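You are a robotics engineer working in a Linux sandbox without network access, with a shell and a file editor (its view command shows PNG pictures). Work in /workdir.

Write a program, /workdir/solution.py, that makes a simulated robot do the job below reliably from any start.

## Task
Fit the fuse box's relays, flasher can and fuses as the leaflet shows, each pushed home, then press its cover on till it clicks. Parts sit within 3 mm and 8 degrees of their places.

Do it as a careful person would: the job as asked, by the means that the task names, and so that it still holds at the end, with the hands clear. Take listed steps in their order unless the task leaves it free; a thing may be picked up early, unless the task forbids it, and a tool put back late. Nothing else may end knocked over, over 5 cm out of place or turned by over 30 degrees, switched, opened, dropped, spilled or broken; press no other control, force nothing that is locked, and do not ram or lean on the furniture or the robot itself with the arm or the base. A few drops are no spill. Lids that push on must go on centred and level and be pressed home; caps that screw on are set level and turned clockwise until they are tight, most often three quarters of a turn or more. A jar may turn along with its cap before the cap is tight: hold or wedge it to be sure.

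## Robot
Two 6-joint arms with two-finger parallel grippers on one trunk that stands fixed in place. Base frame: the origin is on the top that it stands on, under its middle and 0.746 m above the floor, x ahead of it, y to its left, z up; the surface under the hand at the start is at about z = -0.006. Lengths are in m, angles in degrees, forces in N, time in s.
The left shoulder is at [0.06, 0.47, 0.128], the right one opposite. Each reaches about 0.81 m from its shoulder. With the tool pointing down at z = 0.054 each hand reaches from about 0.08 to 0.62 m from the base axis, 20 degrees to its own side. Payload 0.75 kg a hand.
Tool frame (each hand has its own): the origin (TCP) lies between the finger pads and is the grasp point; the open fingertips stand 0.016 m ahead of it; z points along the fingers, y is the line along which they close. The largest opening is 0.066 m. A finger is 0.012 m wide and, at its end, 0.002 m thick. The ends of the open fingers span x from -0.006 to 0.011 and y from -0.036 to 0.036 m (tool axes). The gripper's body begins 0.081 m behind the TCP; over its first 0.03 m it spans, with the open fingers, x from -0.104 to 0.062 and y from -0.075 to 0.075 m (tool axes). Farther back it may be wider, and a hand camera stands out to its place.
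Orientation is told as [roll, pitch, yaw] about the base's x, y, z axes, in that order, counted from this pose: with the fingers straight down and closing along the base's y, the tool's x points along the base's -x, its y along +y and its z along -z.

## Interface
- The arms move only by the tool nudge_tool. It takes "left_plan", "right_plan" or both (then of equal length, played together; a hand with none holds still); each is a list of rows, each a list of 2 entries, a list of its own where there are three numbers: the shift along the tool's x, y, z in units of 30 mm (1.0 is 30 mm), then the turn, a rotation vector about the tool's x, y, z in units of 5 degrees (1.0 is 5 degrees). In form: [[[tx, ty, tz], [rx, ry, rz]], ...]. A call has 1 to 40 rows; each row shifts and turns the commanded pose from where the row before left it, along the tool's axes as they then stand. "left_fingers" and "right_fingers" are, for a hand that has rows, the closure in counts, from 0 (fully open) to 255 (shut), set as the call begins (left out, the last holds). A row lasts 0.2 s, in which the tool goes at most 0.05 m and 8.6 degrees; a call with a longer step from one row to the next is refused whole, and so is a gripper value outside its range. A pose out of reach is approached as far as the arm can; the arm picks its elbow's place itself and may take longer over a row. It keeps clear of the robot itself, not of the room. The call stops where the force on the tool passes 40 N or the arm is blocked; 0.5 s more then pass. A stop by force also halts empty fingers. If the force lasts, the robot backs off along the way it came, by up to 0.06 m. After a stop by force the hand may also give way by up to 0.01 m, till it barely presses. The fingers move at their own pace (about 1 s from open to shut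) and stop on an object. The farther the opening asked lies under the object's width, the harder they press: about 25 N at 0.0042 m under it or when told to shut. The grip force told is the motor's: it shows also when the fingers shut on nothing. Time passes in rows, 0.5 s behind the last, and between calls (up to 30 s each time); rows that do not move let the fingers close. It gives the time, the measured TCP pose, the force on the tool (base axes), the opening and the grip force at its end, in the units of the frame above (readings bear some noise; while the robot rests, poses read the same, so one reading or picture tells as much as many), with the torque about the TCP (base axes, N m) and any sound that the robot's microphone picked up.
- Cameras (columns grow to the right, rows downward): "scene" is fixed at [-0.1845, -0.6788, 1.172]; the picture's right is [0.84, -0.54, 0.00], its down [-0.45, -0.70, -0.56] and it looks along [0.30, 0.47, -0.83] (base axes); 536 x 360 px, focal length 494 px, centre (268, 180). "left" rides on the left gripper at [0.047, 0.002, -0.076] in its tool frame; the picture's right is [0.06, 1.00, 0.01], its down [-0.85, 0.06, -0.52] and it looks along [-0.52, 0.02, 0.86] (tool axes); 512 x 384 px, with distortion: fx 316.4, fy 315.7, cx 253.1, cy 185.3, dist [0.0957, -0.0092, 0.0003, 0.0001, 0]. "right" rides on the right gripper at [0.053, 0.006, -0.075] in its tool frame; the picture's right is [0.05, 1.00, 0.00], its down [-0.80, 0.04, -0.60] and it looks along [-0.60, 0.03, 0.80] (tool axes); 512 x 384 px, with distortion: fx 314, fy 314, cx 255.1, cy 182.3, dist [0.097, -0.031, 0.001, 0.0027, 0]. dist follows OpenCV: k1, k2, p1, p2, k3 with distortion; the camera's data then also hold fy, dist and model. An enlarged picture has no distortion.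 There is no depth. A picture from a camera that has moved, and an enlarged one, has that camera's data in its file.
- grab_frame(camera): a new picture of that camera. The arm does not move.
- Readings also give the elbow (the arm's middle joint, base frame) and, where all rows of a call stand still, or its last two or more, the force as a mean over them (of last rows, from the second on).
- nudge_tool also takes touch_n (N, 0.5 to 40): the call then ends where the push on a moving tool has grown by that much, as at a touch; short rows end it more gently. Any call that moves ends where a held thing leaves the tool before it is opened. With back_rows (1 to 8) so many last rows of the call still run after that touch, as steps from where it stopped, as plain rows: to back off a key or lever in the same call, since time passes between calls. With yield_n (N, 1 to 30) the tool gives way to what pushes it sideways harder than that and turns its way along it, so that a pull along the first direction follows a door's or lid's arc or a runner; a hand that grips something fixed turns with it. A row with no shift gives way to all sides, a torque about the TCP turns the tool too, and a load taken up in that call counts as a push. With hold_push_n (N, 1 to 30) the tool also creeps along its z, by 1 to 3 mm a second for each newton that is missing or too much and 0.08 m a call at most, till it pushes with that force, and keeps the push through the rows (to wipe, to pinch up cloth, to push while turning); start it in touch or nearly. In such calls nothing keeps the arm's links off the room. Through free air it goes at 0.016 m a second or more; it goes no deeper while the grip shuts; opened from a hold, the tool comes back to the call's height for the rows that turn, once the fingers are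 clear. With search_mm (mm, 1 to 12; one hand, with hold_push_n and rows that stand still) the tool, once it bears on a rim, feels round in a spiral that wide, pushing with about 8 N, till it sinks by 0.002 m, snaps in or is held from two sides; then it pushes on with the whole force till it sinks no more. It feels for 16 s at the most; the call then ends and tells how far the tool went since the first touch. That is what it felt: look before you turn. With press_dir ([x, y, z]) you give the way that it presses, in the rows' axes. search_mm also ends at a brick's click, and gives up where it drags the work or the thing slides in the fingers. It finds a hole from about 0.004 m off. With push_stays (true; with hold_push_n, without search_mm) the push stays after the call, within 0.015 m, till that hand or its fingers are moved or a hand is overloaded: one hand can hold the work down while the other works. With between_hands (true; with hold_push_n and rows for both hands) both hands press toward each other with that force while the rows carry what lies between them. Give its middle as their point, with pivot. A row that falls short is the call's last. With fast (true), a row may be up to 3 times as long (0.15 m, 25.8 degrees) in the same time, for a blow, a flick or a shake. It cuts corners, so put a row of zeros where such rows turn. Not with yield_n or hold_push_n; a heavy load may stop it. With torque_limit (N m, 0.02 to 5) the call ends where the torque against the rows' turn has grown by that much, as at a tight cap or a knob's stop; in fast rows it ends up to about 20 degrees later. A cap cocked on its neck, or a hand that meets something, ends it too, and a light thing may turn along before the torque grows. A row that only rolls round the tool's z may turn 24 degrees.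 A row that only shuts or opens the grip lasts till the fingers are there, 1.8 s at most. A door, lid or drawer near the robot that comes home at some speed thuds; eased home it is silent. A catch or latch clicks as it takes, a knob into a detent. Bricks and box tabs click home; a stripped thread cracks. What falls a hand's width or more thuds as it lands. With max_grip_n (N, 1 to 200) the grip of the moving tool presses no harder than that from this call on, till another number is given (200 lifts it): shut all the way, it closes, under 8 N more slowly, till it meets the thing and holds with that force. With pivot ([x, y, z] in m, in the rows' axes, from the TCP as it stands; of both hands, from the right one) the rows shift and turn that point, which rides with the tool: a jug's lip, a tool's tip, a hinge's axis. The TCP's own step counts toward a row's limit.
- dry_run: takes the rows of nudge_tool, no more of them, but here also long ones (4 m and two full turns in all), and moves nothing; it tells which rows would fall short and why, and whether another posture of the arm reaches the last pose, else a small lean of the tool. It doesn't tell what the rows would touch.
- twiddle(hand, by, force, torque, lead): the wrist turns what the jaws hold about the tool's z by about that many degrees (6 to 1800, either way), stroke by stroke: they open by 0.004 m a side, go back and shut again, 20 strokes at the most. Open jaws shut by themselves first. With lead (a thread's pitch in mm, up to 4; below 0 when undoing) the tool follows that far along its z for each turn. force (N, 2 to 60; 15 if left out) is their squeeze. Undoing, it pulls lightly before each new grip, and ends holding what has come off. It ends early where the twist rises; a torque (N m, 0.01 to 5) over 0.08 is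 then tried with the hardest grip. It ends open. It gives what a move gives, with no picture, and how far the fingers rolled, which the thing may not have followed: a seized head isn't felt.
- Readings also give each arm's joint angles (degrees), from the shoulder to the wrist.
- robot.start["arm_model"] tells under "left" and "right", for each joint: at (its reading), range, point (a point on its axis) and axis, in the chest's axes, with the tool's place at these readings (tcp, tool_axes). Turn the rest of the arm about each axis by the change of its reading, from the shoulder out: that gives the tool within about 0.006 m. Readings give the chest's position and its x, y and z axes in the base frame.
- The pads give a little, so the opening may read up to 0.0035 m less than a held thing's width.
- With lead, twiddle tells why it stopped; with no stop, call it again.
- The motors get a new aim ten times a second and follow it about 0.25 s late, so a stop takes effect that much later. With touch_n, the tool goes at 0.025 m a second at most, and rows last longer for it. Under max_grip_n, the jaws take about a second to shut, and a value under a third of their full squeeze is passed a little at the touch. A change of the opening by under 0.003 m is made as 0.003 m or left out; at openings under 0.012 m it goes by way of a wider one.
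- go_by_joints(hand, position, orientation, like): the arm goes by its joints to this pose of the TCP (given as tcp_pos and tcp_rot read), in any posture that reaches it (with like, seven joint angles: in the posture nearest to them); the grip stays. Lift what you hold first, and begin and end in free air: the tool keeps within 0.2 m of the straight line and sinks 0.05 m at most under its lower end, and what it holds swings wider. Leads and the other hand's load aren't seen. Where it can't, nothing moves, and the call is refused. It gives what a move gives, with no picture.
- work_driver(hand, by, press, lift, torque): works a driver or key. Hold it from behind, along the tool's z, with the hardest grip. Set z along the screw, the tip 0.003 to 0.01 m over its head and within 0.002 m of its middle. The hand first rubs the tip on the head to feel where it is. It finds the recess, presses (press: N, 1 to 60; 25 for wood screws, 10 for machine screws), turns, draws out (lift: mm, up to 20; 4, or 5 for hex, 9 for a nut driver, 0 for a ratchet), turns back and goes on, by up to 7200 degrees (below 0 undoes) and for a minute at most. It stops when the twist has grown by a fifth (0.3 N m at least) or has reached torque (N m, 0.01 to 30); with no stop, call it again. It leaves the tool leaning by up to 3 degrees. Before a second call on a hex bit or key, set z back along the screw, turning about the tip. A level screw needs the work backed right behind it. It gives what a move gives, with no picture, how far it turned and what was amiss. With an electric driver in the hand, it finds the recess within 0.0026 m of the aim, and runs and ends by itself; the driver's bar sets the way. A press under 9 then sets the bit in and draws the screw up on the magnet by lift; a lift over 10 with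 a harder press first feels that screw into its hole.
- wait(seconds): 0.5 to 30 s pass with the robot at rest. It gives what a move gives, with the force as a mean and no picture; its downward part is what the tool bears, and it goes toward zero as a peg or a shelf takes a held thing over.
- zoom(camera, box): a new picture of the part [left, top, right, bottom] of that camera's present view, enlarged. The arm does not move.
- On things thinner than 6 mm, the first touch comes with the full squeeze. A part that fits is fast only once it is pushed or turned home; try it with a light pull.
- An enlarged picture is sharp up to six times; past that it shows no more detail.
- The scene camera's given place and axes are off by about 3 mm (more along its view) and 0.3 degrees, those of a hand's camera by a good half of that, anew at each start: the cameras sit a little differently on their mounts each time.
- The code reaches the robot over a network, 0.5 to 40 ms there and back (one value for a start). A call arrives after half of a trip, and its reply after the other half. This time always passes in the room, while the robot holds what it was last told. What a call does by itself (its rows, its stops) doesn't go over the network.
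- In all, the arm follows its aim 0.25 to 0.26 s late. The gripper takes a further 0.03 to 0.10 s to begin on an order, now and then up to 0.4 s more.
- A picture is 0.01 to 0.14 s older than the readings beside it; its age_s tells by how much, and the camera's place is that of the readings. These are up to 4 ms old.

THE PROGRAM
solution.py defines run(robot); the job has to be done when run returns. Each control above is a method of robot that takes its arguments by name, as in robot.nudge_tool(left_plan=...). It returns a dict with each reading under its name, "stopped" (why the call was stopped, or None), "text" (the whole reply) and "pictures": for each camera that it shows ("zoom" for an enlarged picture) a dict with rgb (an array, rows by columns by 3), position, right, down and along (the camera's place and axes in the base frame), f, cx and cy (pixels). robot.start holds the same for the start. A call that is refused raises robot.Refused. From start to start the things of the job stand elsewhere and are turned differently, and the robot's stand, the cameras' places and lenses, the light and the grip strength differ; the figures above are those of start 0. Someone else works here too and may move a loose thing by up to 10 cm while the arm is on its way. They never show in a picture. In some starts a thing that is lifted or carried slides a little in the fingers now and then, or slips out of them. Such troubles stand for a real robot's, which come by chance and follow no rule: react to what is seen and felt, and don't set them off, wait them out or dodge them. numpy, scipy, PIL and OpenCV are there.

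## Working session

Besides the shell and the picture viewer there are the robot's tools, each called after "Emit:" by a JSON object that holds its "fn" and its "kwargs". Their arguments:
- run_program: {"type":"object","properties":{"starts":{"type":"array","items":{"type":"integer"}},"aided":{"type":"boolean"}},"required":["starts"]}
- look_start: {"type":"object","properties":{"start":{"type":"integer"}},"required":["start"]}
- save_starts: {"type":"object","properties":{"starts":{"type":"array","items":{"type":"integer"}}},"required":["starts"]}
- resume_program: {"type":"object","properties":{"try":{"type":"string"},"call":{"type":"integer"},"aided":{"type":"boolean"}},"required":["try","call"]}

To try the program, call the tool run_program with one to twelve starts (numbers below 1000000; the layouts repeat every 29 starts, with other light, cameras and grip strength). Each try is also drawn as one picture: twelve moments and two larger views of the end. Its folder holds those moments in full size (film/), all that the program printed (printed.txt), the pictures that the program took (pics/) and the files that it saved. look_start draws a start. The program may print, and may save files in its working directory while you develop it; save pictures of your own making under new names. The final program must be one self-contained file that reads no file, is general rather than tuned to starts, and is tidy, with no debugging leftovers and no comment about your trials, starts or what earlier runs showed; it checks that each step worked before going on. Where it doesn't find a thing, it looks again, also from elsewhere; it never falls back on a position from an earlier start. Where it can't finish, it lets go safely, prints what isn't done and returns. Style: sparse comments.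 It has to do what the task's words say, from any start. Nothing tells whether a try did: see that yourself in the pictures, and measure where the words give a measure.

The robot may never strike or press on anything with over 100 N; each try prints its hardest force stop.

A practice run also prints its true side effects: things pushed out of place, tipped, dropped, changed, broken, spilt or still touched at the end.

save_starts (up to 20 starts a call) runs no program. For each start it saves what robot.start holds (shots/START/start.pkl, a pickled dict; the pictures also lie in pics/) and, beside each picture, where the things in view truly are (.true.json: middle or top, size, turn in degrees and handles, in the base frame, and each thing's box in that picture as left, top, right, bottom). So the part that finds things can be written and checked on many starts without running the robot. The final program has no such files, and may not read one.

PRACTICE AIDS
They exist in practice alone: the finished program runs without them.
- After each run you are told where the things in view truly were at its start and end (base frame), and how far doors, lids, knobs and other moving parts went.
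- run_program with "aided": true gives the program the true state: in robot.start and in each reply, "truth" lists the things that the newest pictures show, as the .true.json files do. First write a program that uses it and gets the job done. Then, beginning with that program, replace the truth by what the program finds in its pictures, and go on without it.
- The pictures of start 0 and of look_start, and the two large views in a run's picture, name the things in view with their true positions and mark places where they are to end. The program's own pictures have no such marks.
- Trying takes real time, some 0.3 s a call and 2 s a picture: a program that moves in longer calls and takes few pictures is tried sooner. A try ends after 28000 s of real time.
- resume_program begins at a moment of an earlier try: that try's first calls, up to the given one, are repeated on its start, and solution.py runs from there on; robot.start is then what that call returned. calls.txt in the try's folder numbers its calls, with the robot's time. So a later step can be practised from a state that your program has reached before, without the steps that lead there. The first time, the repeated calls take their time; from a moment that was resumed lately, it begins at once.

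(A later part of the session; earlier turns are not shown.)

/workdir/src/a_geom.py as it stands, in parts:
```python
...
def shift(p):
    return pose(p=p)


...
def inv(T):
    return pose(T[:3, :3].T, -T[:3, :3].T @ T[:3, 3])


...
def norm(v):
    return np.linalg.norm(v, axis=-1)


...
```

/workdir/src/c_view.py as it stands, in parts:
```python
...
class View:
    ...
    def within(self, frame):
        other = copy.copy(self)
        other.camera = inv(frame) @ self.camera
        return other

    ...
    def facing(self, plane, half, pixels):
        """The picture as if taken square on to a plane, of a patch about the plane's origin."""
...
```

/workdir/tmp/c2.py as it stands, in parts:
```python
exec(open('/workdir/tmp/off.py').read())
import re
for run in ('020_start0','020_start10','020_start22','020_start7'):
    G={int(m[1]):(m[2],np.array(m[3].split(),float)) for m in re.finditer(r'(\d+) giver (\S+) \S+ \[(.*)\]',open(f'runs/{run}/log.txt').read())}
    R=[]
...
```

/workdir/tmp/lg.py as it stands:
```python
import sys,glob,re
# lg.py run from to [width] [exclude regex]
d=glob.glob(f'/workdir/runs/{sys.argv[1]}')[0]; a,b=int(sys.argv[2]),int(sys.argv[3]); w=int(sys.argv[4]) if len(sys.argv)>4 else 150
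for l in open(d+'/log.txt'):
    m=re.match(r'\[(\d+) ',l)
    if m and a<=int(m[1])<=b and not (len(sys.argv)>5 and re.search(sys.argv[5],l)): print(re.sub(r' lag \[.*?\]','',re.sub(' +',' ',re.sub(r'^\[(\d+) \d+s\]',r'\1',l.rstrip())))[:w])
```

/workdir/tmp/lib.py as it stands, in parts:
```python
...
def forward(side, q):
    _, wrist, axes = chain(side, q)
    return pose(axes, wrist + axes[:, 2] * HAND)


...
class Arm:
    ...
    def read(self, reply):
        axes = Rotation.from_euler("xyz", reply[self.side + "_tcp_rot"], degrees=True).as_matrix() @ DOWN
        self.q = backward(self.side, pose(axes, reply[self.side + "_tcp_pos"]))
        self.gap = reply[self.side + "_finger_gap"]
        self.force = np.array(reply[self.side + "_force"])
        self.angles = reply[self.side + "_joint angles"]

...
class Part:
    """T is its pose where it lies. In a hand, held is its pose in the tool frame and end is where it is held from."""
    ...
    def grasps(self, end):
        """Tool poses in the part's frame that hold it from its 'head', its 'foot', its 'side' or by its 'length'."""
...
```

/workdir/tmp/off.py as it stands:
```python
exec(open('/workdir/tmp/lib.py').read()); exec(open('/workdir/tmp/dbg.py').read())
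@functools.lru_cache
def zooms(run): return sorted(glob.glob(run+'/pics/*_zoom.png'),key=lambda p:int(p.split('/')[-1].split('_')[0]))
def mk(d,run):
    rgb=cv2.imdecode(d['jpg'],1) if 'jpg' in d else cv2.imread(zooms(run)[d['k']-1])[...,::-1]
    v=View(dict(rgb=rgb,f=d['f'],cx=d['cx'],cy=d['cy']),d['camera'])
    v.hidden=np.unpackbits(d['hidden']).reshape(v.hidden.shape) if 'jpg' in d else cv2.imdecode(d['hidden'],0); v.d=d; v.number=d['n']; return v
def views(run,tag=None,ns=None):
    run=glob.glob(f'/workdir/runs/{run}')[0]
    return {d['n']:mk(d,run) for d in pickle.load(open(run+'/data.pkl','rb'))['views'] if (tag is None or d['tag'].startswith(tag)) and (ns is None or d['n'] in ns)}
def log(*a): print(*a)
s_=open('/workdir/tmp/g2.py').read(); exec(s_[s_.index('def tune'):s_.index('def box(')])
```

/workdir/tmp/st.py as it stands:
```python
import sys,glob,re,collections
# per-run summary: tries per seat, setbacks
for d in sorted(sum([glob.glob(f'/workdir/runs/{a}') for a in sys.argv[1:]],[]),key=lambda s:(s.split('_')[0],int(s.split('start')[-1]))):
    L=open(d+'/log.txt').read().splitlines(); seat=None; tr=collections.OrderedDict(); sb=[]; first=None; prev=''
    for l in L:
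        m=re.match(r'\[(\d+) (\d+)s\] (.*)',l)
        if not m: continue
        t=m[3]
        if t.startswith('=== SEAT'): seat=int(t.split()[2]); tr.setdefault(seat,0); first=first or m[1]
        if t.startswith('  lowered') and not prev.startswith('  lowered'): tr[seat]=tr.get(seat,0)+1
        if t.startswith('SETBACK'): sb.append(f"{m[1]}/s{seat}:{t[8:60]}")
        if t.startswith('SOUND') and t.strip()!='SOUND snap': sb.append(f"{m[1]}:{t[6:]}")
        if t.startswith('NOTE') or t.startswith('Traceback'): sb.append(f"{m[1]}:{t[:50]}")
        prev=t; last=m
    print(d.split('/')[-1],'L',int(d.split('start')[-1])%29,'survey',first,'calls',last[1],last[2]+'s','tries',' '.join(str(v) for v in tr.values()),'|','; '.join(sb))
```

Emit:
{"fn": "run_program", "kwargs": {"starts": [30,31,32,34,35,96,43,46,48,55,29,39], "aided": true}}

```text
start 30: the program ran to its end; ended at 1014 s after 736 calls; force stops 0; side effects: none; picture: runs/021_start30/film.png
truly, at the start (base frame, m): fuse box middle [0.231, -0.01, 0.015], turned -93.0 degrees; red fuse middle [0.471, 0.079, 0.004], turned -34.0 degrees; yellow fuse middle [0.124, 0.34, 0.004], turned -57.0 degrees; yellow fuse middle [0.413, 0.104, 0.004], turned -134.0 degrees; green fuse middle [0.304, 0.294, 0.004], turned 125.0 degrees; blue fuse middle [0.311, 0.107, 0.004], turned -114.0 degrees; orange fuse middle [0.18, 0.198, 0.004], turned -78.0 degrees; green fuse middle [0.419, 0.336, 0.004], turned -108.0 degrees; orange fuse middle [0.437, 0.213, 0.004], turned -151.0 degrees; black relay middle [0.071, -0.298, 0.014], turned 67.0 degrees; white relay middle [0.095, -0.15, 0.014], turned 72.0 degrees; black relay middle [0.03, -0.16, 0.014], turned -110.0 degrees; flasher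 can middle [0.101, -0.077, 0.014], turned -134.0 degrees; black relay middle [0.086, -0.002, 0.014], turned 145.0 degrees; fuse box cover middle [0.395, -0.046, 0.03], turned 76.0 degrees; fuse block middle [0.298, 0.203, 0.01], turned -101.0 degrees
truly, at the end (base frame, m): fuse box middle [0.229, -0.012, 0.015], turned -92.0 degrees; red fuse middle [0.21, 0.072, 0.034], turned -92.0 degrees; yellow fuse middle [0.209, 0.051, 0.034], turned -92.0 degrees; yellow fuse middle [0.208, 0.031, 0.034], turned 88.0 degrees; green fuse middle [0.205, -0.052, 0.034], turned 88.0 degrees; blue fuse middle [0.207, -0.011, 0.034], turned 88.0 degrees; orange fuse middle [0.205, -0.031, 0.034], turned 88.0 degrees; green fuse middle [0.208, 0.01, 0.034], turned -92.0 degrees; yellow fuse middle [0.204, -0.073, 0.035], turned 88.0 degrees; orange fuse middle [0.204, -0.094, 0.034], turned 88.0 degrees; black relay middle [0.257, 0.066, 0.037], turned -92.0 degrees; white relay middle [0.255, 0.027, 0.037], turned -92.0 degrees; black relay middle [0.251, -0.091, 0.037], turned 88.0 degrees; flasher can middle [0.252, -0.052, 0.04], turned 88.0 degrees; black relay middle [0.253, -0.013, 0.037], turned -92.0 degrees; fuse box cover middle [0.229, -0.012, 0.051], turned -92.0 degrees
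Setback: the fuse slid in the fingers.
Done: all parts are pushed home and the cover has clicked on.

start 31: the program ran to its end; ended at 1019 s after 741 calls; force stops 0; side effects: none; picture: runs/021_start31/film.png
truly, at the start (base frame, m): fuse box middle [0.27, -0.031, 0.009], turned -98.0 degrees; red fuse middle [0.115, 0.083, -0.002], turned -79.0 degrees; yellow fuse middle [0.109, -0.02, -0.002], turned 33.0 degrees; yellow fuse middle [0.03, 0.108, -0.002], turned -147.0 degrees; green fuse middle [0.432, 0.172, -0.002], turned 61.0 degrees; blue fuse middle [0.104, 0.158, -0.002], turned -79.0 degrees; orange fuse middle [0.387, 0.111, -0.002], turned -100.0 degrees; green fuse middle [0.193, 0.301, -0.002], turned -50.0 degrees; yellow fuse middle [0.371, 0.25, -0.002], turned -135.0 degrees; orange fuse middle [0.325, 0.341, -0.002], turned 13.0 degrees; black relay middle [0.049, -0.21, 0.008], turned 159.0 degrees; white relay middle [0.134, 0.031, 0.008], turned 15.0 degrees; black relay middle [0.437, -0.261, 0.008], turned -92.0 degrees; flasher can middle [0.251, -0.343, 0.009], turned 136.0 degrees; black relay middle [0.415, -0.325, 0.008], turned 111.0 degrees; fuse box cover middle [0.396, -0.042, 0.025], turned -101.0 degrees
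truly, at the end (base frame, m): fuse box middle [0.267, -0.037, 0.009], turned -97.0 degrees; red fuse middle [0.255, 0.049, 0.03], turned 83.0 degrees; yellow fuse middle [0.25, 0.008, 0.03], turned 83.0 degrees; yellow fuse middle [0.252, 0.029, 0.029], turned 83.0 degrees; green fuse middle [0.247, -0.013, 0.029], turned -97.0 degrees; blue fuse middle [0.244, -0.034, 0.029], turned 83.0 degrees; orange fuse middle [0.242, -0.055, 0.03], turned 83.0 degrees; yellow fuse middle [0.236, -0.096, 0.029], turned 83.0 degrees; orange fuse middle [0.233, -0.117, 0.029], turned 83.0 degrees; black relay middle [0.302, 0.039, 0.032], turned -97.0 degrees; white relay middle [0.296, 0.0, 0.032], turned 83.0 degrees; black relay middle [0.292, -0.04, 0.032], turned 83.0 degrees; flasher can middle [0.286, -0.079, 0.034], turned -97.0 degrees; black relay middle [0.281, -0.119, 0.032], turned -97.0 degrees; fuse box cover middle [0.267, -0.037, 0.046], turned 83.0 degrees; routing fork middle [0.276, 0.465, 0.03], turned -96.0 degrees
Done: all parts are pushed home and the cover has clicked on.

start 32: the program ran to its end; ended at 922 s after 689 calls; force stops 0; side effects: none; picture: runs/021_start32/film.png
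truly, at the start (base frame, m): fuse box middle [0.275, -0.058, 0.012], turned -93.0 degrees; red fuse middle [0.276, 0.338, 0.001], turned 41.0 degrees; yellow fuse middle [0.365, 0.281, 0.001], turned 146.0 degrees; yellow fuse middle [0.209, 0.056, 0.001], turned -24.0 degrees; green fuse middle [0.121, 0.016, 0.001], turned 104.0 degrees; blue fuse middle [0.146, 0.057, 0.001], turned -27.0 degrees; orange fuse middle [0.434, 0.161, 0.001], turned -24.0 degrees; green fuse middle [0.512, 0.149, 0.001], turned 174.0 degrees; yellow fuse middle [0.181, -0.093, 0.001], turned -175.0 degrees; orange fuse middle [0.455, 0.101, 0.001], turned -129.0 degrees; black relay middle [0.148, -0.144, 0.011], turned 108.0 degrees; white relay middle [0.044, -0.197, 0.011], turned 78.0 degrees; black relay middle [0.445, -0.189, 0.011], turned -167.0 degrees; flasher can middle [0.254, -0.324, 0.011], turned -72.0 degrees; black relay middle [0.131, -0.054, 0.011], turned 143.0 degrees; fuse box cover middle [0.407, -0.053, 0.027], turned -105.0 degrees
truly, at the end (base frame, m): fuse box middle [0.273, -0.064, 0.012], turned -93.0 degrees; red fuse middle [0.256, 0.016, 0.03], turned -93.0 degrees; yellow fuse middle [0.255, -0.003, 0.031], turned 87.0 degrees; yellow fuse middle [0.253, -0.023, 0.03], turned 87.0 degrees; green fuse middle [0.249, -0.102, 0.03], turned 87.0 degrees; blue fuse middle [0.251, -0.063, 0.03], turned 87.0 degrees; orange fuse middle [0.246, -0.141, 0.03], turned 87.0 degrees; green fuse middle [0.252, -0.043, 0.03], turned 87.0 degrees; yellow fuse middle [0.247, -0.122, 0.03], turned 87.0 degrees; orange fuse middle [0.25, -0.082, 0.03], turned 87.0 degrees; black relay middle [0.296, -0.065, 0.033], turned 87.0 degrees; white relay middle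 [0.298, -0.028, 0.033], turned -93.0 degrees; black relay middle [0.291, -0.14, 0.033], turned -93.0 degrees; flasher can middle [0.294, -0.103, 0.035], turned 87.0 degrees; black relay middle [0.3, 0.01, 0.033], turned 87.0 degrees; fuse box cover middle [0.273, -0.064, 0.046], turned 87.0 degrees
Setback: the relay isn't where it lay.
Setback: the fuse slid in the fingers.
Done: all parts are pushed home and the cover has clicked on.

start 34: the program ran to its end; ended at 1429 s after 1067 calls; force stops 0; side effects: none; picture: runs/021_start34/film.png
truly, at the start (base frame, m): fuse box middle [0.257, -0.015, 0.006], turned -89.0 degrees; red fuse middle [0.464, 0.111, -0.005], turned -102.0 degrees; yellow fuse middle [0.386, 0.149, -0.005], turned -101.0 degrees; yellow fuse middle [0.212, 0.278, -0.005], turned -5.0 degrees; green fuse middle [0.489, 0.025, -0.005], turned -80.0 degrees; blue fuse middle [0.333, 0.354, -0.005], turned 89.0 degrees; orange fuse middle [0.259, 0.28, -0.005], turned 112.0 degrees; green fuse middle [0.116, 0.162, -0.005], turned 102.0 degrees; yellow fuse middle [0.451, 0.196, -0.005], turned -74.0 degrees; orange fuse middle [0.199, 0.153, -0.005], turned 32.0 degrees; black relay middle [0.418, -0.221, 0.005], turned 135.0 degrees; white relay middle [0.034, -0.27, 0.005], turned -12.0 degrees; black relay middle [0.132, -0.002, 0.005], turned -155.0 degrees; flasher can middle [0.127, -0.128, 0.005], turned 3.0 degrees; black relay middle [0.367, -0.275, 0.005], turned -96.0 degrees; fuse box cover middle [0.394, -0.024, 0.021], turned -88.0 degrees
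truly, at the end (base frame, m): fuse box middle [0.253, -0.015, 0.006], turned -90.0 degrees; red fuse middle [0.231, 0.065, 0.025], turned -90.0 degrees; yellow fuse middle [0.231, -0.075, 0.025], turned -90.0 degrees; yellow fuse middle [0.231, 0.045, 0.025], turned 90.0 degrees; green fuse middle [0.231, 0.005, 0.024], turned -90.0 degrees; blue fuse middle [0.231, -0.015, 0.025], turned 90.0 degrees; orange fuse middle [0.231, -0.035, 0.025], turned -90.0 degrees; green fuse middle [0.231, -0.055, 0.025], turned 90.0 degrees; yellow fuse middle [0.231, 0.025, 0.025], turned -90.0 degrees; orange fuse middle [0.231, -0.095, 0.025], turned 90.0 degrees; black relay middle [0.277, 0.061, 0.027], turned 90.0 degrees; white relay middle [0.277, 0.023, 0.027], turned -90.0 degrees; black relay middle [0.276, -0.091, 0.027], turned 90.0 degrees; flasher can middle [0.277, -0.053, 0.029], turned -90.0 degrees; black relay middle [0.277, -0.015, 0.027], turned -90.0 degrees; fuse box cover middle [0.253, -0.015, 0.04], turned 90.0 degrees
Setback: the relay isn't where it lay.
Setback: the fingers don't get round the fuse.
Setback: the fuse slid in the fingers.
Setback: the fuse slid in the fingers.
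Setback: the fuse slid in the fingers.
Setback: the fuse isn't where it lay.
Setback: the fuse slid in the fingers.
Setback: the fuse slid in the fingers.
Setback: the fingers don't get round the fuse.
Setback: the fuse slid in the fingers.
Setback: the fuse slid in the fingers.
Setback: the fuse slid in the fingers.
Setback: the fuse slid in the fingers.
Setback: the fuse isn't where it lay.
Done: all parts are pushed home and the cover has clicked on.

start 35: the program ran to its end; ended at 844 s after 613 calls; force stops 0; side effects: none; picture: runs/021_start35/film.png
truly, at the start (base frame, m): fuse box middle [0.201, 0.002, 0.01], turned -149.0 degrees; red fuse middle [0.47, 0.133, -0.001], turned -174.0 degrees; yellow fuse middle [0.496, 0.056, -0.001], turned -44.0 degrees; yellow fuse middle [0.068, 0.138, -0.001], turned -81.0 degrees; green fuse middle [0.278, 0.26, -0.001], turned -108.0 degrees; blue fuse middle [0.41, 0.125, -0.001], turned 116.0 degrees; orange fuse middle [0.386, 0.256, -0.001], turned -59.0 degrees; green fuse middle [0.493, -0.097, -0.001], turned 50.0 degrees; yellow fuse middle [0.182, 0.183, -0.001], turned 48.0 degrees; orange fuse middle [0.466, 0.261, -0.001], turned -116.0 degrees; black relay middle [0.464, -0.172, 0.009], turned 18.0 degrees; white relay middle [0.103, -0.139, 0.009], turned 32.0 degrees; black relay middle [0.012, -0.13, 0.009], turned -35.0 degrees; flasher can middle [0.293, -0.323, 0.009], turned 173.0 degrees; black relay middle [0.377, -0.187, 0.009], turned -166.0 degrees; fuse box cover middle [0.39, -0.055, 0.025], turned -95.0 degrees
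truly, at the end (base frame, m): fuse box middle [0.202, 0.004, 0.01], turned -149.0 degrees; red fuse middle [0.258, 0.063, 0.028], turned -149.0 degrees; yellow fuse middle [0.241, 0.052, 0.028], turned -149.0 degrees; yellow fuse middle [0.14, -0.009, 0.028], turned -149.0 degrees; green fuse middle [0.208, 0.032, 0.028], turned -149.0 degrees; blue fuse middle [0.191, 0.022, 0.028], turned -149.0 degrees; orange fuse middle [0.174, 0.011, 0.028], turned -149.0 degrees; green fuse middle [0.157, 0.002, 0.029], turned 31.0 degrees; yellow fuse middle [0.224, 0.042, 0.028], turned -149.0 degrees; orange fuse middle [0.124, -0.019, 0.028], turned -149.0 degrees; black relay middle [0.278, 0.023, 0.03], turned 31.0 degrees; white relay middle [0.246, 0.003, 0.031], turned -149.0 degrees; black relay middle [0.15, -0.055, 0.031], turned -149.0 degrees; flasher can middle [0.182, -0.035, 0.033], turned -149.0 degrees; black relay middle [0.214, -0.016, 0.03], turned -149.0 degrees; fuse box cover middle [0.202, 0.004, 0.044], turned 31.0 degrees
Done: all parts are pushed home and the cover has clicked on.

start 96: the program ran to its end; ended at 945 s after 703 calls; force stops 0; side effects: none; picture: runs/021_start96/film.png
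truly, at the start (base frame, m): fuse box middle [0.25, -0.016, 0.01], turned -82.0 degrees; red fuse middle [0.055, 0.093, -0.001], turned 22.0 degrees; yellow fuse middle [0.386, 0.181, -0.001], turned 119.0 degrees; yellow fuse middle [0.451, -0.003, -0.001], turned -148.0 degrees; green fuse middle [0.16, -0.044, -0.001], turned -46.0 degrees; blue fuse middle [0.161, -0.147, -0.001], turned 119.0 degrees; orange fuse middle [0.144, 0.087, -0.001], turned -36.0 degrees; green fuse middle [0.442, 0.089, -0.001], turned -1.0 degrees; yellow fuse middle [0.385, 0.233, -0.001], turned 63.0 degrees; orange fuse middle [0.384, 0.295, -0.001], turned 73.0 degrees; black relay middle [0.379, -0.27, 0.009], turned -47.0 degrees; white relay middle [0.284, -0.336, 0.009], turned 166.0 degrees; black relay middle [0.478, -0.091, 0.009], turned -123.0 degrees; flasher can middle [0.204, -0.294, 0.009], turned -34.0 degrees; black relay middle [0.138, -0.241, 0.009], turned -46.0 degrees; fuse box cover middle [0.363, 0.014, 0.025], turned -81.0 degrees
truly, at the end (base frame, m): fuse box middle [0.248, -0.011, 0.01], turned -81.0 degrees; red fuse middle [0.215, 0.064, 0.028], turned -81.0 degrees; yellow fuse middle [0.221, 0.025, 0.028], turned -81.0 degrees; yellow fuse middle [0.218, 0.044, 0.028], turned 99.0 degrees; green fuse middle [0.233, -0.054, 0.028], turned 99.0 degrees; blue fuse middle [0.227, -0.015, 0.029], turned 99.0 degrees; orange fuse middle [0.23, -0.034, 0.029], turned -81.0 degrees; green fuse middle [0.224, 0.005, 0.029], turned 99.0 degrees; yellow fuse middle [0.236, -0.073, 0.029], turned 99.0 degrees; orange fuse middle [0.239, -0.093, 0.029], turned 99.0 degrees; black relay middle [0.283, -0.082, 0.031], turned 99.0 degrees; white relay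 middle [0.265, 0.029, 0.031], turned -81.0 degrees; black relay middle [0.26, 0.067, 0.031], turned 99.0 degrees; flasher can middle [0.277, -0.045, 0.033], turned -81.0 degrees; black relay middle [0.271, -0.008, 0.031], turned -81.0 degrees; fuse box cover middle [0.248, -0.011, 0.044], turned 99.0 degrees
Setback: the relay isn't where it lay.
Setback: the fuse slid in the fingers.
Done: all parts are pushed home and the cover has clicked on.

start 43: the program ran to its end; ended at 1078 s after 748 calls; force stops 0; side effects: none; picture: runs/021_start43/film.png
truly, at the start (base frame, m): fuse box middle [0.292, -0.022, 0.013], turned -93.0 degrees; red fuse middle [0.42, 0.243, 0.002], turned -58.0 degrees; yellow fuse middle [0.131, -0.035, 0.002], turned 23.0 degrees; yellow fuse middle [0.523, 0.002, 0.002], turned 141.0 degrees; green fuse middle [0.284, 0.285, 0.002], turned -103.0 degrees; blue fuse middle [0.571, 0.061, 0.002], turned 59.0 degrees; orange fuse middle [0.14, 0.177, 0.002], turned -118.0 degrees; green fuse middle [0.124, 0.038, 0.002], turned -157.0 degrees; yellow fuse middle [0.476, 0.177, 0.002], turned -114.0 degrees; orange fuse middle [0.177, 0.27, 0.002], turned -163.0 degrees; black relay middle [0.345, -0.359, 0.012], turned 138.0 degrees; white relay middle [0.392, -0.194, 0.012], turned -167.0 degrees; black relay middle [0.174, -0.16, 0.012], turned 89.0 degrees; flasher can middle [0.476, -0.154, 0.012], turned 76.0 degrees; black relay middle [0.465, -0.238, 0.012], turned 60.0 degrees; fuse box cover middle [0.42, -0.046, 0.028], turned -103.0 degrees
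truly, at the end (base frame, m): fuse box middle [0.292, -0.024, 0.013], turned -92.0 degrees; red fuse middle [0.273, 0.055, 0.032], turned 88.0 degrees; yellow fuse middle [0.271, 0.016, 0.031], turned 88.0 degrees; yellow fuse middle [0.268, -0.082, 0.031], turned -92.0 degrees; green fuse middle [0.269, -0.063, 0.031], turned 88.0 degrees; blue fuse middle [0.27, -0.023, 0.031], turned 88.0 degrees; orange fuse middle [0.269, -0.043, 0.031], turned 88.0 degrees; green fuse middle [0.271, -0.004, 0.032], turned -92.0 degrees; yellow fuse middle [0.272, 0.036, 0.031], turned -92.0 degrees; orange fuse middle [0.267, -0.102, 0.032], turned 88.0 degrees; black relay middle [0.318, 0.05, 0.033], turned -92.0 degrees; white relay middle [0.317, 0.012, 0.033], turned -92.0 degrees; black relay middle [0.312, -0.1, 0.034], turned 88.0 degrees; flasher can middle [0.313, -0.063, 0.036], turned 88.0 degrees; black relay middle [0.316, -0.025, 0.034], turned 88.0 degrees; fuse box cover middle [0.292, -0.024, 0.047], turned -92.0 degrees
Setback: the fuse isn't where it lay.
Setback: the fuse slid in the fingers.
Setback: the fingers don't get round the fuse.
Setback: the fuse isn't where it lay.
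Setback: the fuse slid in the fingers.
Done: all parts are pushed home and the cover has clicked on.

start 46: the program ran to its end; ended at 1073 s after 800 calls; force stops 0; side effects: none; picture: runs/021_start46/film.png
truly, at the start (base frame, m): fuse box middle [0.282, -0.239, 0.012], turned -158.0 degrees; red fuse middle [0.309, 0.065, 0.001], turned -2.0 degrees; yellow fuse middle [0.445, -0.055, 0.001], turned -175.0 degrees; yellow fuse middle [0.229, 0.012, 0.001], turned 15.0 degrees; green fuse middle [0.116, -0.128, 0.001], turned 3.0 degrees; blue fuse middle [0.034, -0.135, 0.001], turned 95.0 degrees; orange fuse middle [0.378, 0.101, 0.001], turned 172.0 degrees; green fuse middle [0.383, -0.067, 0.001], turned -111.0 degrees; yellow fuse middle [0.212, -0.379, 0.001], turned -176.0 degrees; orange fuse middle [0.075, 0.028, 0.001], turned 127.0 degrees; black relay middle [0.277, -0.374, 0.011], turned 149.0 degrees; white relay middle [0.265, -0.546, 0.011], turned -71.0 degrees; black relay middle [0.507, -0.402, 0.011], turned -159.0 degrees; flasher can middle [0.538, -0.467, 0.012], turned -143.0 degrees; black relay middle [0.365, -0.339, 0.011], turned -162.0 degrees; fuse box cover middle [0.464, -0.245, 0.028], turned 96.0 degrees
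truly, at the end (base frame, m): fuse box middle [0.277, -0.243, 0.012], turned -157.0 degrees; red fuse middle [0.345, -0.191, 0.032], turned -157.0 degrees; yellow fuse middle [0.307, -0.207, 0.033], turned -157.0 degrees; yellow fuse middle [0.211, -0.247, 0.032], turned -157.0 degrees; green fuse middle [0.23, -0.238, 0.032], turned -157.0 degrees; blue fuse middle [0.268, -0.222, 0.032], turned -157.0 degrees; orange fuse middle [0.249, -0.231, 0.032], turned -157.0 degrees; green fuse middle [0.287, -0.214, 0.032], turned -157.0 degrees; yellow fuse middle [0.326, -0.198, 0.032], turned -157.0 degrees; orange fuse middle [0.192, -0.255, 0.032], turned -157.0 degrees; black relay middle [0.214, -0.296, 0.034], turned 23.0 degrees; white relay middle [0.323, -0.25, 0.034], turned 23.0 degrees; black relay middle [0.287, -0.266, 0.034], turned 23.0 degrees; flasher can middle [0.25, -0.281, 0.037], turned 23.0 degrees; black relay middle [0.359, -0.235, 0.034], turned -157.0 degrees; fuse box cover middle [0.277, -0.243, 0.048], turned -157.0 degrees
Setback: the left arm fell short.
Setback: the left arm fell short.
Done: all parts are pushed home and the cover has clicked on.

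start 48: the program ran to its end; ended at 1182 s after 855 calls; force stops 0; side effects: none; picture: runs/021_start48/film.png
truly, at the start (base frame, m): fuse box middle [0.203, -0.176, 0.008], turned -85.0 degrees; red fuse middle [0.355, -0.244, -0.002], turned -52.0 degrees; yellow fuse middle [0.155, 0.162, -0.002], turned -17.0 degrees; yellow fuse middle [0.472, -0.001, -0.002], turned 162.0 degrees; green fuse middle [0.088, 0.019, -0.002], turned 177.0 degrees; blue fuse middle [0.338, 0.178, -0.002], turned -67.0 degrees; orange fuse middle [0.175, -0.014, -0.002], turned 14.0 degrees; green fuse middle [0.416, -0.002, -0.002], turned -43.0 degrees; yellow fuse middle [0.286, -0.094, -0.002], turned 168.0 degrees; orange fuse middle [0.416, 0.16, -0.002], turned -50.0 degrees; black relay middle [0.467, -0.397, 0.008], turned -65.0 degrees; white relay middle [0.22, -0.426, 0.008], turned 97.0 degrees; black relay middle [0.282, -0.159, 0.008], turned -70.0 degrees; flasher can middle [0.327, -0.097, 0.008], turned 155.0 degrees; black relay middle [0.128, -0.3, 0.008], turned -127.0 degrees; fuse box cover middle [0.43, -0.182, 0.023], turned -81.0 degrees
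truly, at the end (base frame, m): fuse box middle [0.2, -0.184, 0.008], turned -85.0 degrees; red fuse middle [0.172, -0.109, 0.027], turned -85.0 degrees; yellow fuse middle [0.175, -0.147, 0.027], turned 95.0 degrees; yellow fuse middle [0.184, -0.244, 0.027], turned -85.0 degrees; green fuse middle [0.177, -0.167, 0.027], turned 95.0 degrees; blue fuse middle [0.179, -0.186, 0.027], turned 95.0 degrees; orange fuse middle [0.18, -0.205, 0.027], turned 95.0 degrees; green fuse middle [0.182, -0.225, 0.027], turned 95.0 degrees; yellow fuse middle [0.173, -0.128, 0.027], turned -85.0 degrees; orange fuse middle [0.186, -0.263, 0.027], turned 95.0 degrees; black relay middle [0.216, -0.108, 0.029], turned -85.0 degrees; white relay middle [0.22, -0.145, 0.029], turned 95.0 degrees; black relay middle [0.223, -0.182, 0.03], turned 95.0 degrees; flasher can middle [0.226, -0.219, 0.032], turned 95.0 degrees; black relay middle [0.23, -0.255, 0.029], turned 95.0 degrees; fuse box cover middle [0.2, -0.184, 0.042], turned 96.0 degrees
Setback: the fuse slid in the fingers.
Setback: the fuse slid in the fingers.
Setback: the fuse slid in the fingers.
Setback: the fuse slid in the fingers.
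Setback: the cover isn't where it lay.
Done: all parts are pushed home and the cover has clicked on.

start 55: the program ran to its end; ended at 1081 s after 772 calls; force stops 2, the hardest at 47 N; side effects: none; picture: runs/021_start55/film.png
truly, at the start (base frame, m): fuse box middle [0.236, -0.01, 0.013], turned -99.0 degrees; red fuse middle [0.237, 0.13, 0.002], turned 151.0 degrees; yellow fuse middle [0.119, -0.033, 0.002], turned -147.0 degrees; green fuse middle [0.389, 0.287, 0.002], turned -16.0 degrees; blue fuse middle [0.166, 0.265, 0.002], turned -92.0 degrees; orange fuse middle [0.337, 0.048, 0.002], turned -144.0 degrees; green fuse middle [0.329, 0.268, 0.003], turned -93.0 degrees; yellow fuse middle [0.268, 0.322, 0.002], turned 150.0 degrees; orange fuse middle [0.324, 0.302, 0.002], turned -142.0 degrees; black relay middle [0.169, -0.338, 0.012], turned -28.0 degrees; white relay middle [0.137, 0.062, 0.012], turned 98.0 degrees; black relay middle [0.272, -0.319, 0.012], turned -14.0 degrees; flasher can middle [0.326, -0.099, 0.013], turned 99.0 degrees; black relay middle [0.33, -0.027, 0.012], turned 132.0 degrees; fuse box cover middle [0.452, 0.112, 0.029], turned -101.0 degrees; relay block middle [0.257, -0.213, 0.008], turned 86.0 degrees
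truly, at the end (base frame, m): fuse box middle [0.235, -0.014, 0.013], turned -99.0 degrees; yellow fuse middle [0.219, 0.031, 0.033], turned 81.0 degrees; green fuse middle [0.206, -0.05, 0.033], turned 81.0 degrees; blue fuse middle [0.212, -0.01, 0.033], turned 81.0 degrees; orange fuse middle [0.209, -0.03, 0.033], turned 81.0 degrees; green fuse middle [0.216, 0.011, 0.033], turned 81.0 degrees; yellow fuse middle [0.202, -0.071, 0.033], turned 81.0 degrees; orange fuse middle [0.199, -0.091, 0.033], turned 81.0 degrees; black relay middle [0.272, 0.06, 0.035], turned -99.0 degrees; white relay middle [0.266, 0.021, 0.035], turned -99.0 degrees; black relay middle [0.246, -0.095, 0.035], turned 81.0 degrees; flasher can middle [0.253, -0.056, 0.037], turned -99.0 degrees; black relay middle [0.259, -0.018, 0.035], turned -99.0 degrees; fuse box cover middle [0.235, -0.014, 0.049], turned 81.0 degrees; routing fork middle [0.323, 0.457, 0.037], turned -100.0 degrees; green connector holder middle [0.393, 0.445, 0.028], turned -10.0 degrees
Setback: stopped in row 4 (left hand): the force on the tool passed its limit at 41 N (the readings are from after the stop).
Setback: stopped in row 4 (left hand): the force on the tool passed its limit at 47 N (the readings are from after the stop).
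Setback: the fuse slid in the fingers.
Setback: the fuse slid in the fingers.
Setback: the fuse slid in the fingers.
Done: all parts are pushed home and the cover has clicked on.

start 29: the program ran to its end; ended at 1051 s after 780 calls; force stops 0; side effects: none; picture: runs/021_start29/film.png
truly, at the start (base frame, m): fuse box middle [0.269, -0.13, 0.008], turned -94.0 degrees; red fuse middle [0.408, 0.042, -0.002], turned 113.0 degrees; yellow fuse middle [0.109, 0.145, -0.002], turned 111.0 degrees; yellow fuse middle [0.316, 0.254, -0.002], turned 178.0 degrees; green fuse middle [0.17, 0.113, -0.002], turned -174.0 degrees; blue fuse middle [0.221, 0.186, -0.002], turned -77.0 degrees; orange fuse middle [0.291, 0.068, 0.017], turned 87.0 degrees; green fuse middle [0.494, 0.106, -0.002], turned 166.0 degrees; yellow fuse middle [0.127, -0.173, -0.002], turned -174.0 degrees; orange fuse middle [0.132, 0.061, -0.002], turned 162.0 degrees; black relay middle [0.043, -0.194, 0.007], turned -157.0 degrees; white relay middle [0.417, -0.281, 0.007], turned -8.0 degrees; black relay middle [0.035, -0.265, 0.007], turned -142.0 degrees; flasher can middle [0.138, -0.079, 0.008], turned 124.0 degrees; black relay middle [0.356, -0.3, 0.007], turned -153.0 degrees; fuse box cover middle [0.401, -0.122, 0.023], turned 86.0 degrees
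truly, at the end (base frame, m): fuse box middle [0.268, -0.13, 0.008], turned -95.0 degrees; red fuse middle [0.252, -0.049, 0.027], turned -95.0 degrees; yellow fuse middle [0.251, -0.069, 0.027], turned 85.0 degrees; yellow fuse middle [0.249, -0.089, 0.027], turned 85.0 degrees; green fuse middle [0.248, -0.109, 0.027], turned 85.0 degrees; blue fuse middle [0.246, -0.128, 0.027], turned 85.0 degrees; orange fuse middle [0.244, -0.148, 0.027], turned 85.0 degrees; green fuse middle [0.243, -0.168, 0.027], turned 85.0 degrees; yellow fuse middle [0.241, -0.188, 0.027], turned -95.0 degrees; orange fuse middle [0.24, -0.208, 0.027], turned 85.0 degrees; black relay middle [0.285, -0.208, 0.029], turned 85.0 degrees; white relay middle [0.294, -0.094, 0.029], turned 85.0 degrees; black relay middle [0.297, -0.057, 0.029], turned 85.0 degrees; flasher can middle [0.288, -0.17, 0.032], turned 85.0 degrees; black relay middle [0.291, -0.132, 0.03], turned 85.0 degrees; fuse box cover middle [0.268, -0.13, 0.043], turned -95.0 degrees
Done: all parts are pushed home and the cover has clicked on.

start 39: the program ran to its end; ended at 2572 s after 1796 calls; force stops 0; side effects: fx relay3 on the floor; picture: runs/021_start39/film.png
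truly, at the start (base frame, m): fuse box middle [0.301, -0.145, 0.008], turned -75.0 degrees; red fuse middle [0.171, -0.057, -0.002], turned 17.0 degrees; yellow fuse middle [0.403, 0.129, -0.002], turned 139.0 degrees; yellow fuse middle [0.26, 0.002, -0.002], turned 67.0 degrees; green fuse middle [0.416, 0.197, -0.002], turned 41.0 degrees; blue fuse middle [0.149, 0.099, -0.002], turned 49.0 degrees; orange fuse middle [0.4, 0.037, -0.002], turned -53.0 degrees; green fuse middle [0.191, 0.178, -0.002], turned -178.0 degrees; yellow fuse middle [0.117, -0.136, -0.002], turned -177.0 degrees; orange fuse middle [0.239, 0.232, -0.002], turned 139.0 degrees; black relay middle [0.176, -0.117, 0.007], turned 154.0 degrees; white relay middle [0.154, -0.256, 0.007], turned -172.0 degrees; black relay middle [0.358, -0.431, 0.007], turned -116.0 degrees; flasher can middle [0.505, -0.141, 0.008], turned 137.0 degrees; black relay middle [0.488, -0.332, 0.007], turned 68.0 degrees; fuse box cover middle [0.414, -0.102, 0.023], turned -81.0 degrees
truly, at the end (base frame, m): fuse box middle [0.301, -0.147, 0.008], turned -75.0 degrees; red fuse middle [0.259, -0.077, 0.027], turned 105.0 degrees; yellow fuse middle [0.27, -0.115, 0.027], turned 105.0 degrees; yellow fuse middle [0.264, -0.096, 0.027], turned 105.0 degrees; green fuse middle [0.274, -0.134, 0.027], turned 105.0 degrees; blue fuse middle [0.28, -0.153, 0.027], turned 105.0 degrees; orange fuse middle [0.285, -0.172, 0.027], turned 105.0 degrees; green fuse middle [0.29, -0.191, 0.027], turned 105.0 degrees; yellow fuse middle [0.295, -0.21, 0.027], turned -75.0 degrees; orange fuse middle [0.3, -0.229, 0.027], turned 105.0 degrees; black relay middle [0.323, -0.141, 0.029], turned 105.0 degrees;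 white relay middle [0.313, -0.105, 0.029], turned 105.0 degrees; flasher can middle [0.332, -0.177, 0.031], turned 105.0 degrees; black relay middle [0.303, -0.069, 0.029], turned -75.0 degrees; fuse box cover middle [0.414, -0.102, 0.023], turned -81.0 degrees; corner post middle [0.271, 0.366, 0.031], turned -95.0 degrees
Setback: stopped in row 9 (right hand): the held thing left the tool.
Setback: no relay was found.
Setback: no relay was found.
Setback: no relay was found.
Not done: seats 5 are empty (1 to 5 take relays and can), and the cover is off.
```

```bash
cd /workdir && tail -qn1 runs/021*/log.txt | cut -c1-60; n=$(grep -m1 STOPPED runs/021_start39/log.txt | sed -E 's/^\[([0-9]+).*/\1/'); python tmp/lg.py 021_start39 $((n-12)) $((n+8)) 200 'zzz'; python - $n <<'E'
exec(open('/workdir/tmp/lib.py').read())
import pickle,sys
n=int(sys.argv[1])
D=pickle.load(open(f'/workdir/runs/021_start39/data.pkl','rb'))
for m in D['moves']:
    if n-4<=m['n']<=n+1: print(m['n'],m['side'],len(m['aims']),forward(m['side'],m['before'])[:3,3]*1000,'->',forward(m['side'],m['q'])[:3,3]*1000,'aim',forward(m['side'],m['aims'][-1])[:3,3]*1000,m['reply']['clock'],m['reply'][m['side']+'_finger_gap'],m['reply'][m['side']+'_gripper_force'],m['reply'].get('heard'))
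E
grep -h "  print" runs/021*/log.txt | awk '$4>0.3' | sed 's/  */ /g' | cut -c1-70 | paste - - 
```

```text
[780 1051s] cpu 119.986 wall 1354.3022 12:44:05
[736 1014s] cpu 114.3397 wall 1292.5109 12:42:28
[741 1019s] cpu 129.129 wall 1348.3075 12:43:42
[689 922s] cpu 87.6278 wall 1186.7293 12:41:00
[1067 1429s] cpu 215.1295 wall 1805.7741 12:51:19
[613 844s] cpu 75.7392 wall 1061.1888 12:38:37
[1796 2572s] cpu 921.1522 wall 3377.0891 13:17:50
[748 1078s] cpu 97.3228 wall 1313.4532 12:42:49
[800 1073s] cpu 107.7298 wall 1366.7549 12:44:20
[855 1182s] cpu 134.4347 wall 1511.3287 12:46:25
[772 1081s] cpu 108.3612 wall 1353.031 12:44:06
[703 945s] cpu 92.5062 wall 1182.0782 12:40:38
137 v050 137 giver 0.87 0.00 [-0.3 -1.7 0.8 -1.8 1.5 -0.1]
137 meet head 1.7366 [0.26 0. 0.14] [ -52.32 19.36 126.11 -140.24 62.21 32.85] [ 50.53 18.03 129.45 137.73 63.06 -32.45] 0.0357
140 v051 140 own 0.71 0.70 [ 0.9 0.3 -0.4 2.4 -1.5 -0.1] [ 0.9 0.3 -0.4 2.4 -1.5 -0.1]
142 v052 142 taker 0.74 [-1.3 1.4 -0.9 0. 0.3 -0. ]
143 in right err [-1.34 -0.24 0.72 0.02 -0.07 -0.16] F [-2.5 -2.7 1.2] gap 0.0441
144 grip head 0.0251 0.0262
147 v053 147 giver 0.70 0.60 [ 0.2 2.1 -0. 0.4 -0.4 -0.3]
149 SOUND thud, thud
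149 STOPPED right stopped in row 9 (right hand): the held thing left the tool; the commanded pose is now the measured one [2.1 0.7 0.9] [ 53.78 17.1 106.45 75.4 71.61 5.8 ] [59.02 23.41 78.31 1.21 74.
149 SETBACK stopped in row 9 (right hand): the held thing left the tool
150 SOUND thud
152 === SEAT 0 relay checkpoint 152
152 search [ 0.14 -0.02] 0.15 1 {'relay'}
156 v054 156 box 0.82 n98 [ 1.3 -1.3 0.1 -0. 0. -0.1]
157 v055 157 none [ 117.37 -118.07 1.28] <>
145 left 2 [272.   13.3 144.2] -> [273.2  13.4 144.7] aim [273.33  13.49 150.1 ] 256.9 0.039 0.0 None
146 left 5 [273.2  13.4 144.7] -> [272.   73.9 147.3] aim [271.33  74.25 159.24] 258.5 0.039 0.1 None
148 left 2 [272.12  74.07 147.45] -> [258.5 349.3 222. ] aim [260.84 348.81 230.19] 263.0 0.0659 0.0 None
149 right 4 [267.7 -27.  137.1] -> [161.  -21.8 156.8] aim [304.36 -55.16 119.56] 265.8 0.0 24.1 thud, thud
150 right 2 [161.  -21.8 156.8] -> [161.  -21.4 157.6] aim [161.46 -20.45 166.34] 266.8 0.0 24.5 thud
[323 448s] print 2.1287 0.6361 <red fuse tilt 1>	[601 807s] print 3.3001 0.2088 <yellow fuse tilt 1>
[623 843s] print 5.735 0.1542 <yellow fuse tilt 1>	[967 1301s] print 1.1524 0.7316 <orange fuse tilt 0>
[534 754s] print 1.6298 0.5552 <yellow fuse tilt 2>	[736 1020s] print 1.5052 0.7514 <yellow fuse tilt 2>
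[750 1037s] print 0.7603 0.7739 <yellow fuse tilt 1>	[798 1100s] print 1.8792 0.782 <orange fuse tilt 1>
[437 625s] print 2.5 0.5569 <yellow fuse tilt 2>	[595 848s] print 1.0 0.8577 <orange fuse tilt 0>
[390 546s] print 2.75 0.4012 <yellow fuse tilt 3>	[438 612s] print 0.3953 0.6788 <yellow fuse tilt 2>
[441 614s] print 0.3953 0.6882 <yellow fuse tilt 1>	
```

```bash
cd /workdir && grep -h "  print" runs/021*/log.txt | awk '$4<=0.3 && $5<0.6 {print $4, $5}' | tr '\n' ';'; echo; grep -B12 "print 2.1287\|print 3.3001\|print 1.1524\|print 1.8792" runs/021*/log.txt | grep "mine\|box 0\|print" | sed 's/  */ /g' | cut -c1-130
```

```text
0.0 0.5498;0.0 0.5347;0.1768 0.4918;0.1768 0.4941;0.125 0.0897;0.125 0.459;0.125 0.5115;0.125 0.5093;0.0 0.4898;0.125 0.3644;0.125 0.4172;0.125 0.3297;0.125 0.4685;0.125 0.4441;0.125 0.1512;0.125 0.4713;0.125 0.4479;0.0 0.4704;0.0 0.4713;0.125 0.2447;0.125 0.56;0.125 0.5617;0.125 0.2965;0.125 0.5368;0.125 0.5241;0.125 0.2401;0.0 0.586;0.0 0.5804;
runs/021_start32/log.txt-[320 440s] v108 320 mine 0.65 [-1.7 0. -0.5 -0.2 0.6 0.2]
runs/021_start32/log.txt-[323 448s] v109 323 box 0.90 n195 [0.9 2. 0.4 0. 0.1 0.2]
runs/021_start32/log.txt:[323 448s] print 2.1287 0.6361 <red fuse tilt 1>
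runs/021_start34/log.txt-[598 798s] v242 598 mine 0.59 [-0.5 0.4 -0.7 -1.4 0.4 -0.1]
runs/021_start34/log.txt-[601 807s] v243 601 box 0.77 n272 [0.2 0.1 0.3 0.1 0.1 0. ]
runs/021_start34/log.txt:[601 807s] print 3.3001 0.2088 <yellow fuse tilt 1>
runs/021_start34/log.txt-[964 1297s] v327 964 mine 0.59 [-0.1 -0.5 -0.4 -0. -0.2 1.6]
runs/021_start34/log.txt-[967 1301s] v328 967 box 0.63 n278 [ 0.1 -0.3 0.4 -0.2 0.2 -0. ]
runs/021_start34/log.txt:[967 1301s] print 1.1524 0.7316 <orange fuse tilt 0>
runs/021_start48/log.txt-[795 1095s] v243 795 mine 0.72 [ 0. -0.3 -0.2 0.2 -0.7 0. ]
runs/021_start48/log.txt-[798 1100s] v244 798 box 0.66 n270 [ 0.3 -0.1 1.4 0. 0.1 -0.2]
runs/021_start48/log.txt:[798 1100s] print 1.8792 0.782 <orange fuse tilt 1>
```

View /workdir/shots/10/pics/000_scene.png

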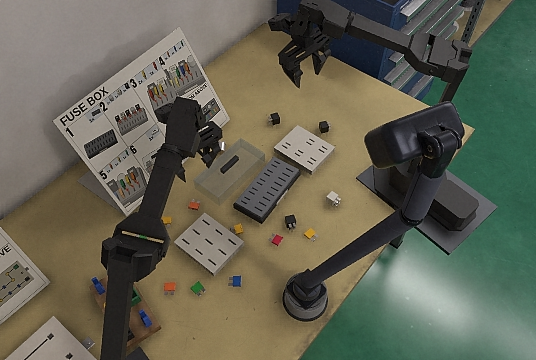

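```bash
cd /workdir && python - <<'E'
import cv2,numpy as np
L=[('32',108),('34',242),('34',327),('48',243),('32',109),('34',243),('34',328),('48',244)]
I=[cv2.resize(cv2.imread(f'runs/021_start{s}/v{n:03d}.jpg'),(384,288)) for s,n in L]
cv2.imwrite('tmp/m.png',np.vstack([np.hstack(I[:4]),np.hstack(I[4:])]))
E
```

```text
(no output)
```

View /workdir/tmp/m.png

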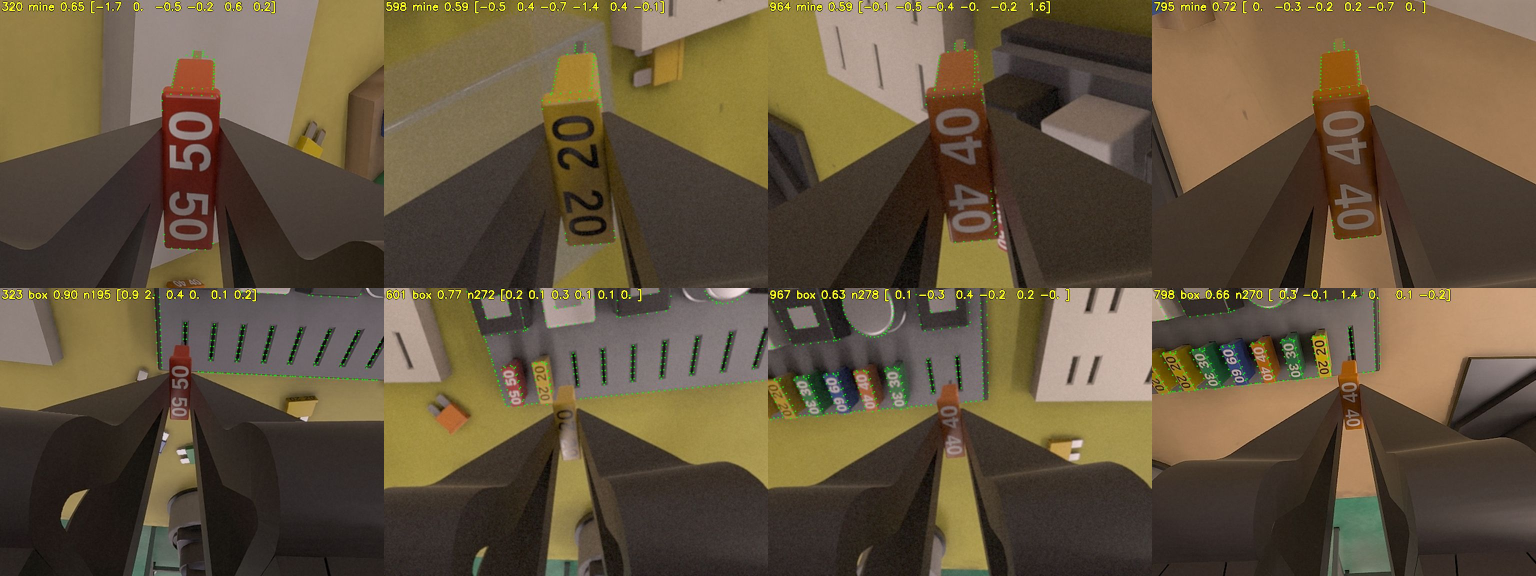

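```bash
cd /workdir && cat > tmp/c3.py <<'E'
exec(open('/workdir/tmp/off.py').read())
import re
def P(v,half):
    t=cv2.GaussianBlur(v.facing(held@shift(Z*22*part.unit),half,8000).tone.mean(2),(0,0),1.5)
    t=t-cv2.GaussianBlur(t,(0,0),5)
    return t/np.sqrt(cv2.GaussianBlur(t*t,(0,0),10)+1e-4)
for run in ('021_start30','021_start32','021_start34','021_start43','021_start48','021_start55','021_start96'):
    D={d['n']:d for d in pickle.load(open(f'runs/{run}/data.pkl','rb'))['views']}; part=Part('fuse',0.96); held=inv(part.grasps('head')[0]); out=[]; lo=1
    for l in open(f'runs/{run}/log.txt'):
        if ' mine ' in l or '  print' in l:
            d=D[int(l[1:].split()[0])]; v=mk(d,f'/workdir/runs/{run}').within(d['tool'])
            if 'mine' in l: mark=P(v,(0.003,0.0105)); continue
            m=cv2.matchTemplate(P(v,(0.005,0.0205)),mark,cv2.TM_CCOEFF_NORMED)
            o=(np.array(np.unravel_index(m.argmax(),m.shape))-(np.array(m.shape)-1)/2)/8
            a,b=map(float,l.split()[3:5])
            if a>.3 or b<.5 or norm(o)>.3: out.append(f"{a:.1f}/{b:.2f}>{norm(o):.1f}/{m.max():.2f}".replace('0.','.'))
            else: lo=min(lo,m.max())
    print(run,lo,*out)
E
python tmp/c3.py; python tmp/st.py '021*' | cut -c1-100; grep -h STOPPED runs/021*/log.txt | sed 's/  */ /g; s/(the readings.*measured one//' | cut -c1-260
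```

```text
021_start30 0.9117004 .2/.49>.0/.93 .2/.49>.0/.91 .1/.09>.0/.89
021_start32 0.9075828 2.1/.64>2.1/.74
021_start34 0.7947121 .1/.46>.1/.88 .0/.49>.1/.81 3.3/.21>.1/.55 .1/.36>.0/.78 5.7/.15>.1/.59 .1/.42>.0/.89 .1/.33>.0/.89 .1/.47>.0/.84 .1/.44>.1/.83 .1/.15>.0/.84 .1/.47>.0/.85 .1/.45>.0/.82 1.2/.73>1.2/.84
021_start43 0.8203276 .1/.24>.0/.82 .1/.30>.0/.90
021_start48 0.92187864 1.6/.56>1.5/.77 1.5/.75>1.4/.83 .8/.77>.8/.92 1.9/.78>1.8/.77
021_start55 0.9038522 2.5/.56>2.5/.63 1.0/.86>1.0/.89 .1/.24>.0/.89
021_start96 0.8600744 2.8/.40>2.8/.62 .4/.68>.4/.90 .4/.69>.4/.90
021_start29 L 0 survey 172 calls 780 1051s tries 1 1 1 1 2 1 1 1 1 1 1 1 1 1 1 | 402:NOTE no snap [ 
021_start30 L 1 survey 169 calls 736 1014s tries 1 1 1 1 1 1 1 1 1 1 1 1 1 1 1 | 651/s12:the fuse sl
021_start31 L 2 survey 175 calls 741 1019s tries 1 1 1 1 1 2 1 1 1 1 1 1 1 2 1 | 
021_start32 L 3 survey 73 calls 689 922s tries 1 1 1 1 2 1 3 1 1 1 1 1 1 1 1 | 117/s1:the relay isn'
021_start34 L 5 survey 287 calls 1067 1429s tries 1 1 1 1 1 1 1 1 1 1 1 1 1 1 1 | 291/s0:the relay i
021_start35 L 6 survey 66 calls 613 844s tries 1 1 1 1 1 1 1 1 1 2 1 1 1 1 1 | 
021_start39 L 10 survey 118 calls 1796 2572s tries 1 1 1 0 1 1 1 1 1 1 1 1 1 2 | 149:thud, thud; 149
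021_start43 L 14 survey 92 calls 748 1078s tries 1 1 1 1 1 1 1 1 1 1 1 1 1 1 1 | 349/s6:the fuse isn
021_start46 L 17 survey 108 calls 800 1073s tries 1 1 1 1 1 1 1 1 1 1 1 1 1 1 1 | 580/s10:the left a
021_start48 L 19 survey 169 calls 855 1182s tries 1 1 1 1 2 1 1 1 1 1 1 1 1 1 1 | 407:NOTE no snap [
021_start55 L 26 survey 137 calls 772 1081s tries 1 1 1 1 1 1 1 1 1 1 2 1 1 1 1 | 340/s5:stopped in 
021_start96 L 9 survey 112 calls 703 945s tries 1 1 1 1 1 1 1 1 1 1 1 1 1 1 1 | 116/s0:the relay isn
[149 266s] STOPPED right stopped in row 9 (right hand): the held thing left the tool; the commanded pose is now the measured one [2.1 0.7 0.9] [ 53.78 17.1 106.45 75.4 71.61 5.8 ] [59.02 23.41 78.31 1.21 74.31 45.78]
[580 790s] STOPPED left can: row 4 (row 4: the arm would meet the robot's body; short by 0.005 m and 0.0 degrees) [ 0.3 -1.3 2. ] [-82.38 28.56 85.89 -9.65 72.47 -26.14] [-82.64 28.5 86.43 -9.73 71.01 -26.17]
[701 951s] STOPPED left can: row 3 (row 3: the arm would meet the robot's body; short by 0.004 m and 0.0 degrees) [ 0.3 -0.7 3.2] [-82.85 28.47 85.44 -8.78 72.9 -27.11] [-83.13 28.73 86.31 -8.56 70.91 -26.83]
[340 497s] STOPPED left stopped in row 4 (left hand): the force on the tool passed its limit at 41 N  [-1.1 2.7 6.2] [-68.48 9.37 120.22 18.52 37.06 123.69] [-67.86 11.55 120.93 17.27 36.16 124.55]
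[353 509s] STOPPED left stopped in row 4 (left hand): the force on the tool passed its limit at 47 N  [-1.6 2.7 3.3] [-63.71 14.49 110.01 1.46 50.92 128.91] [-63.87 16.78 111.08 1.47 49.35 129.64]
```

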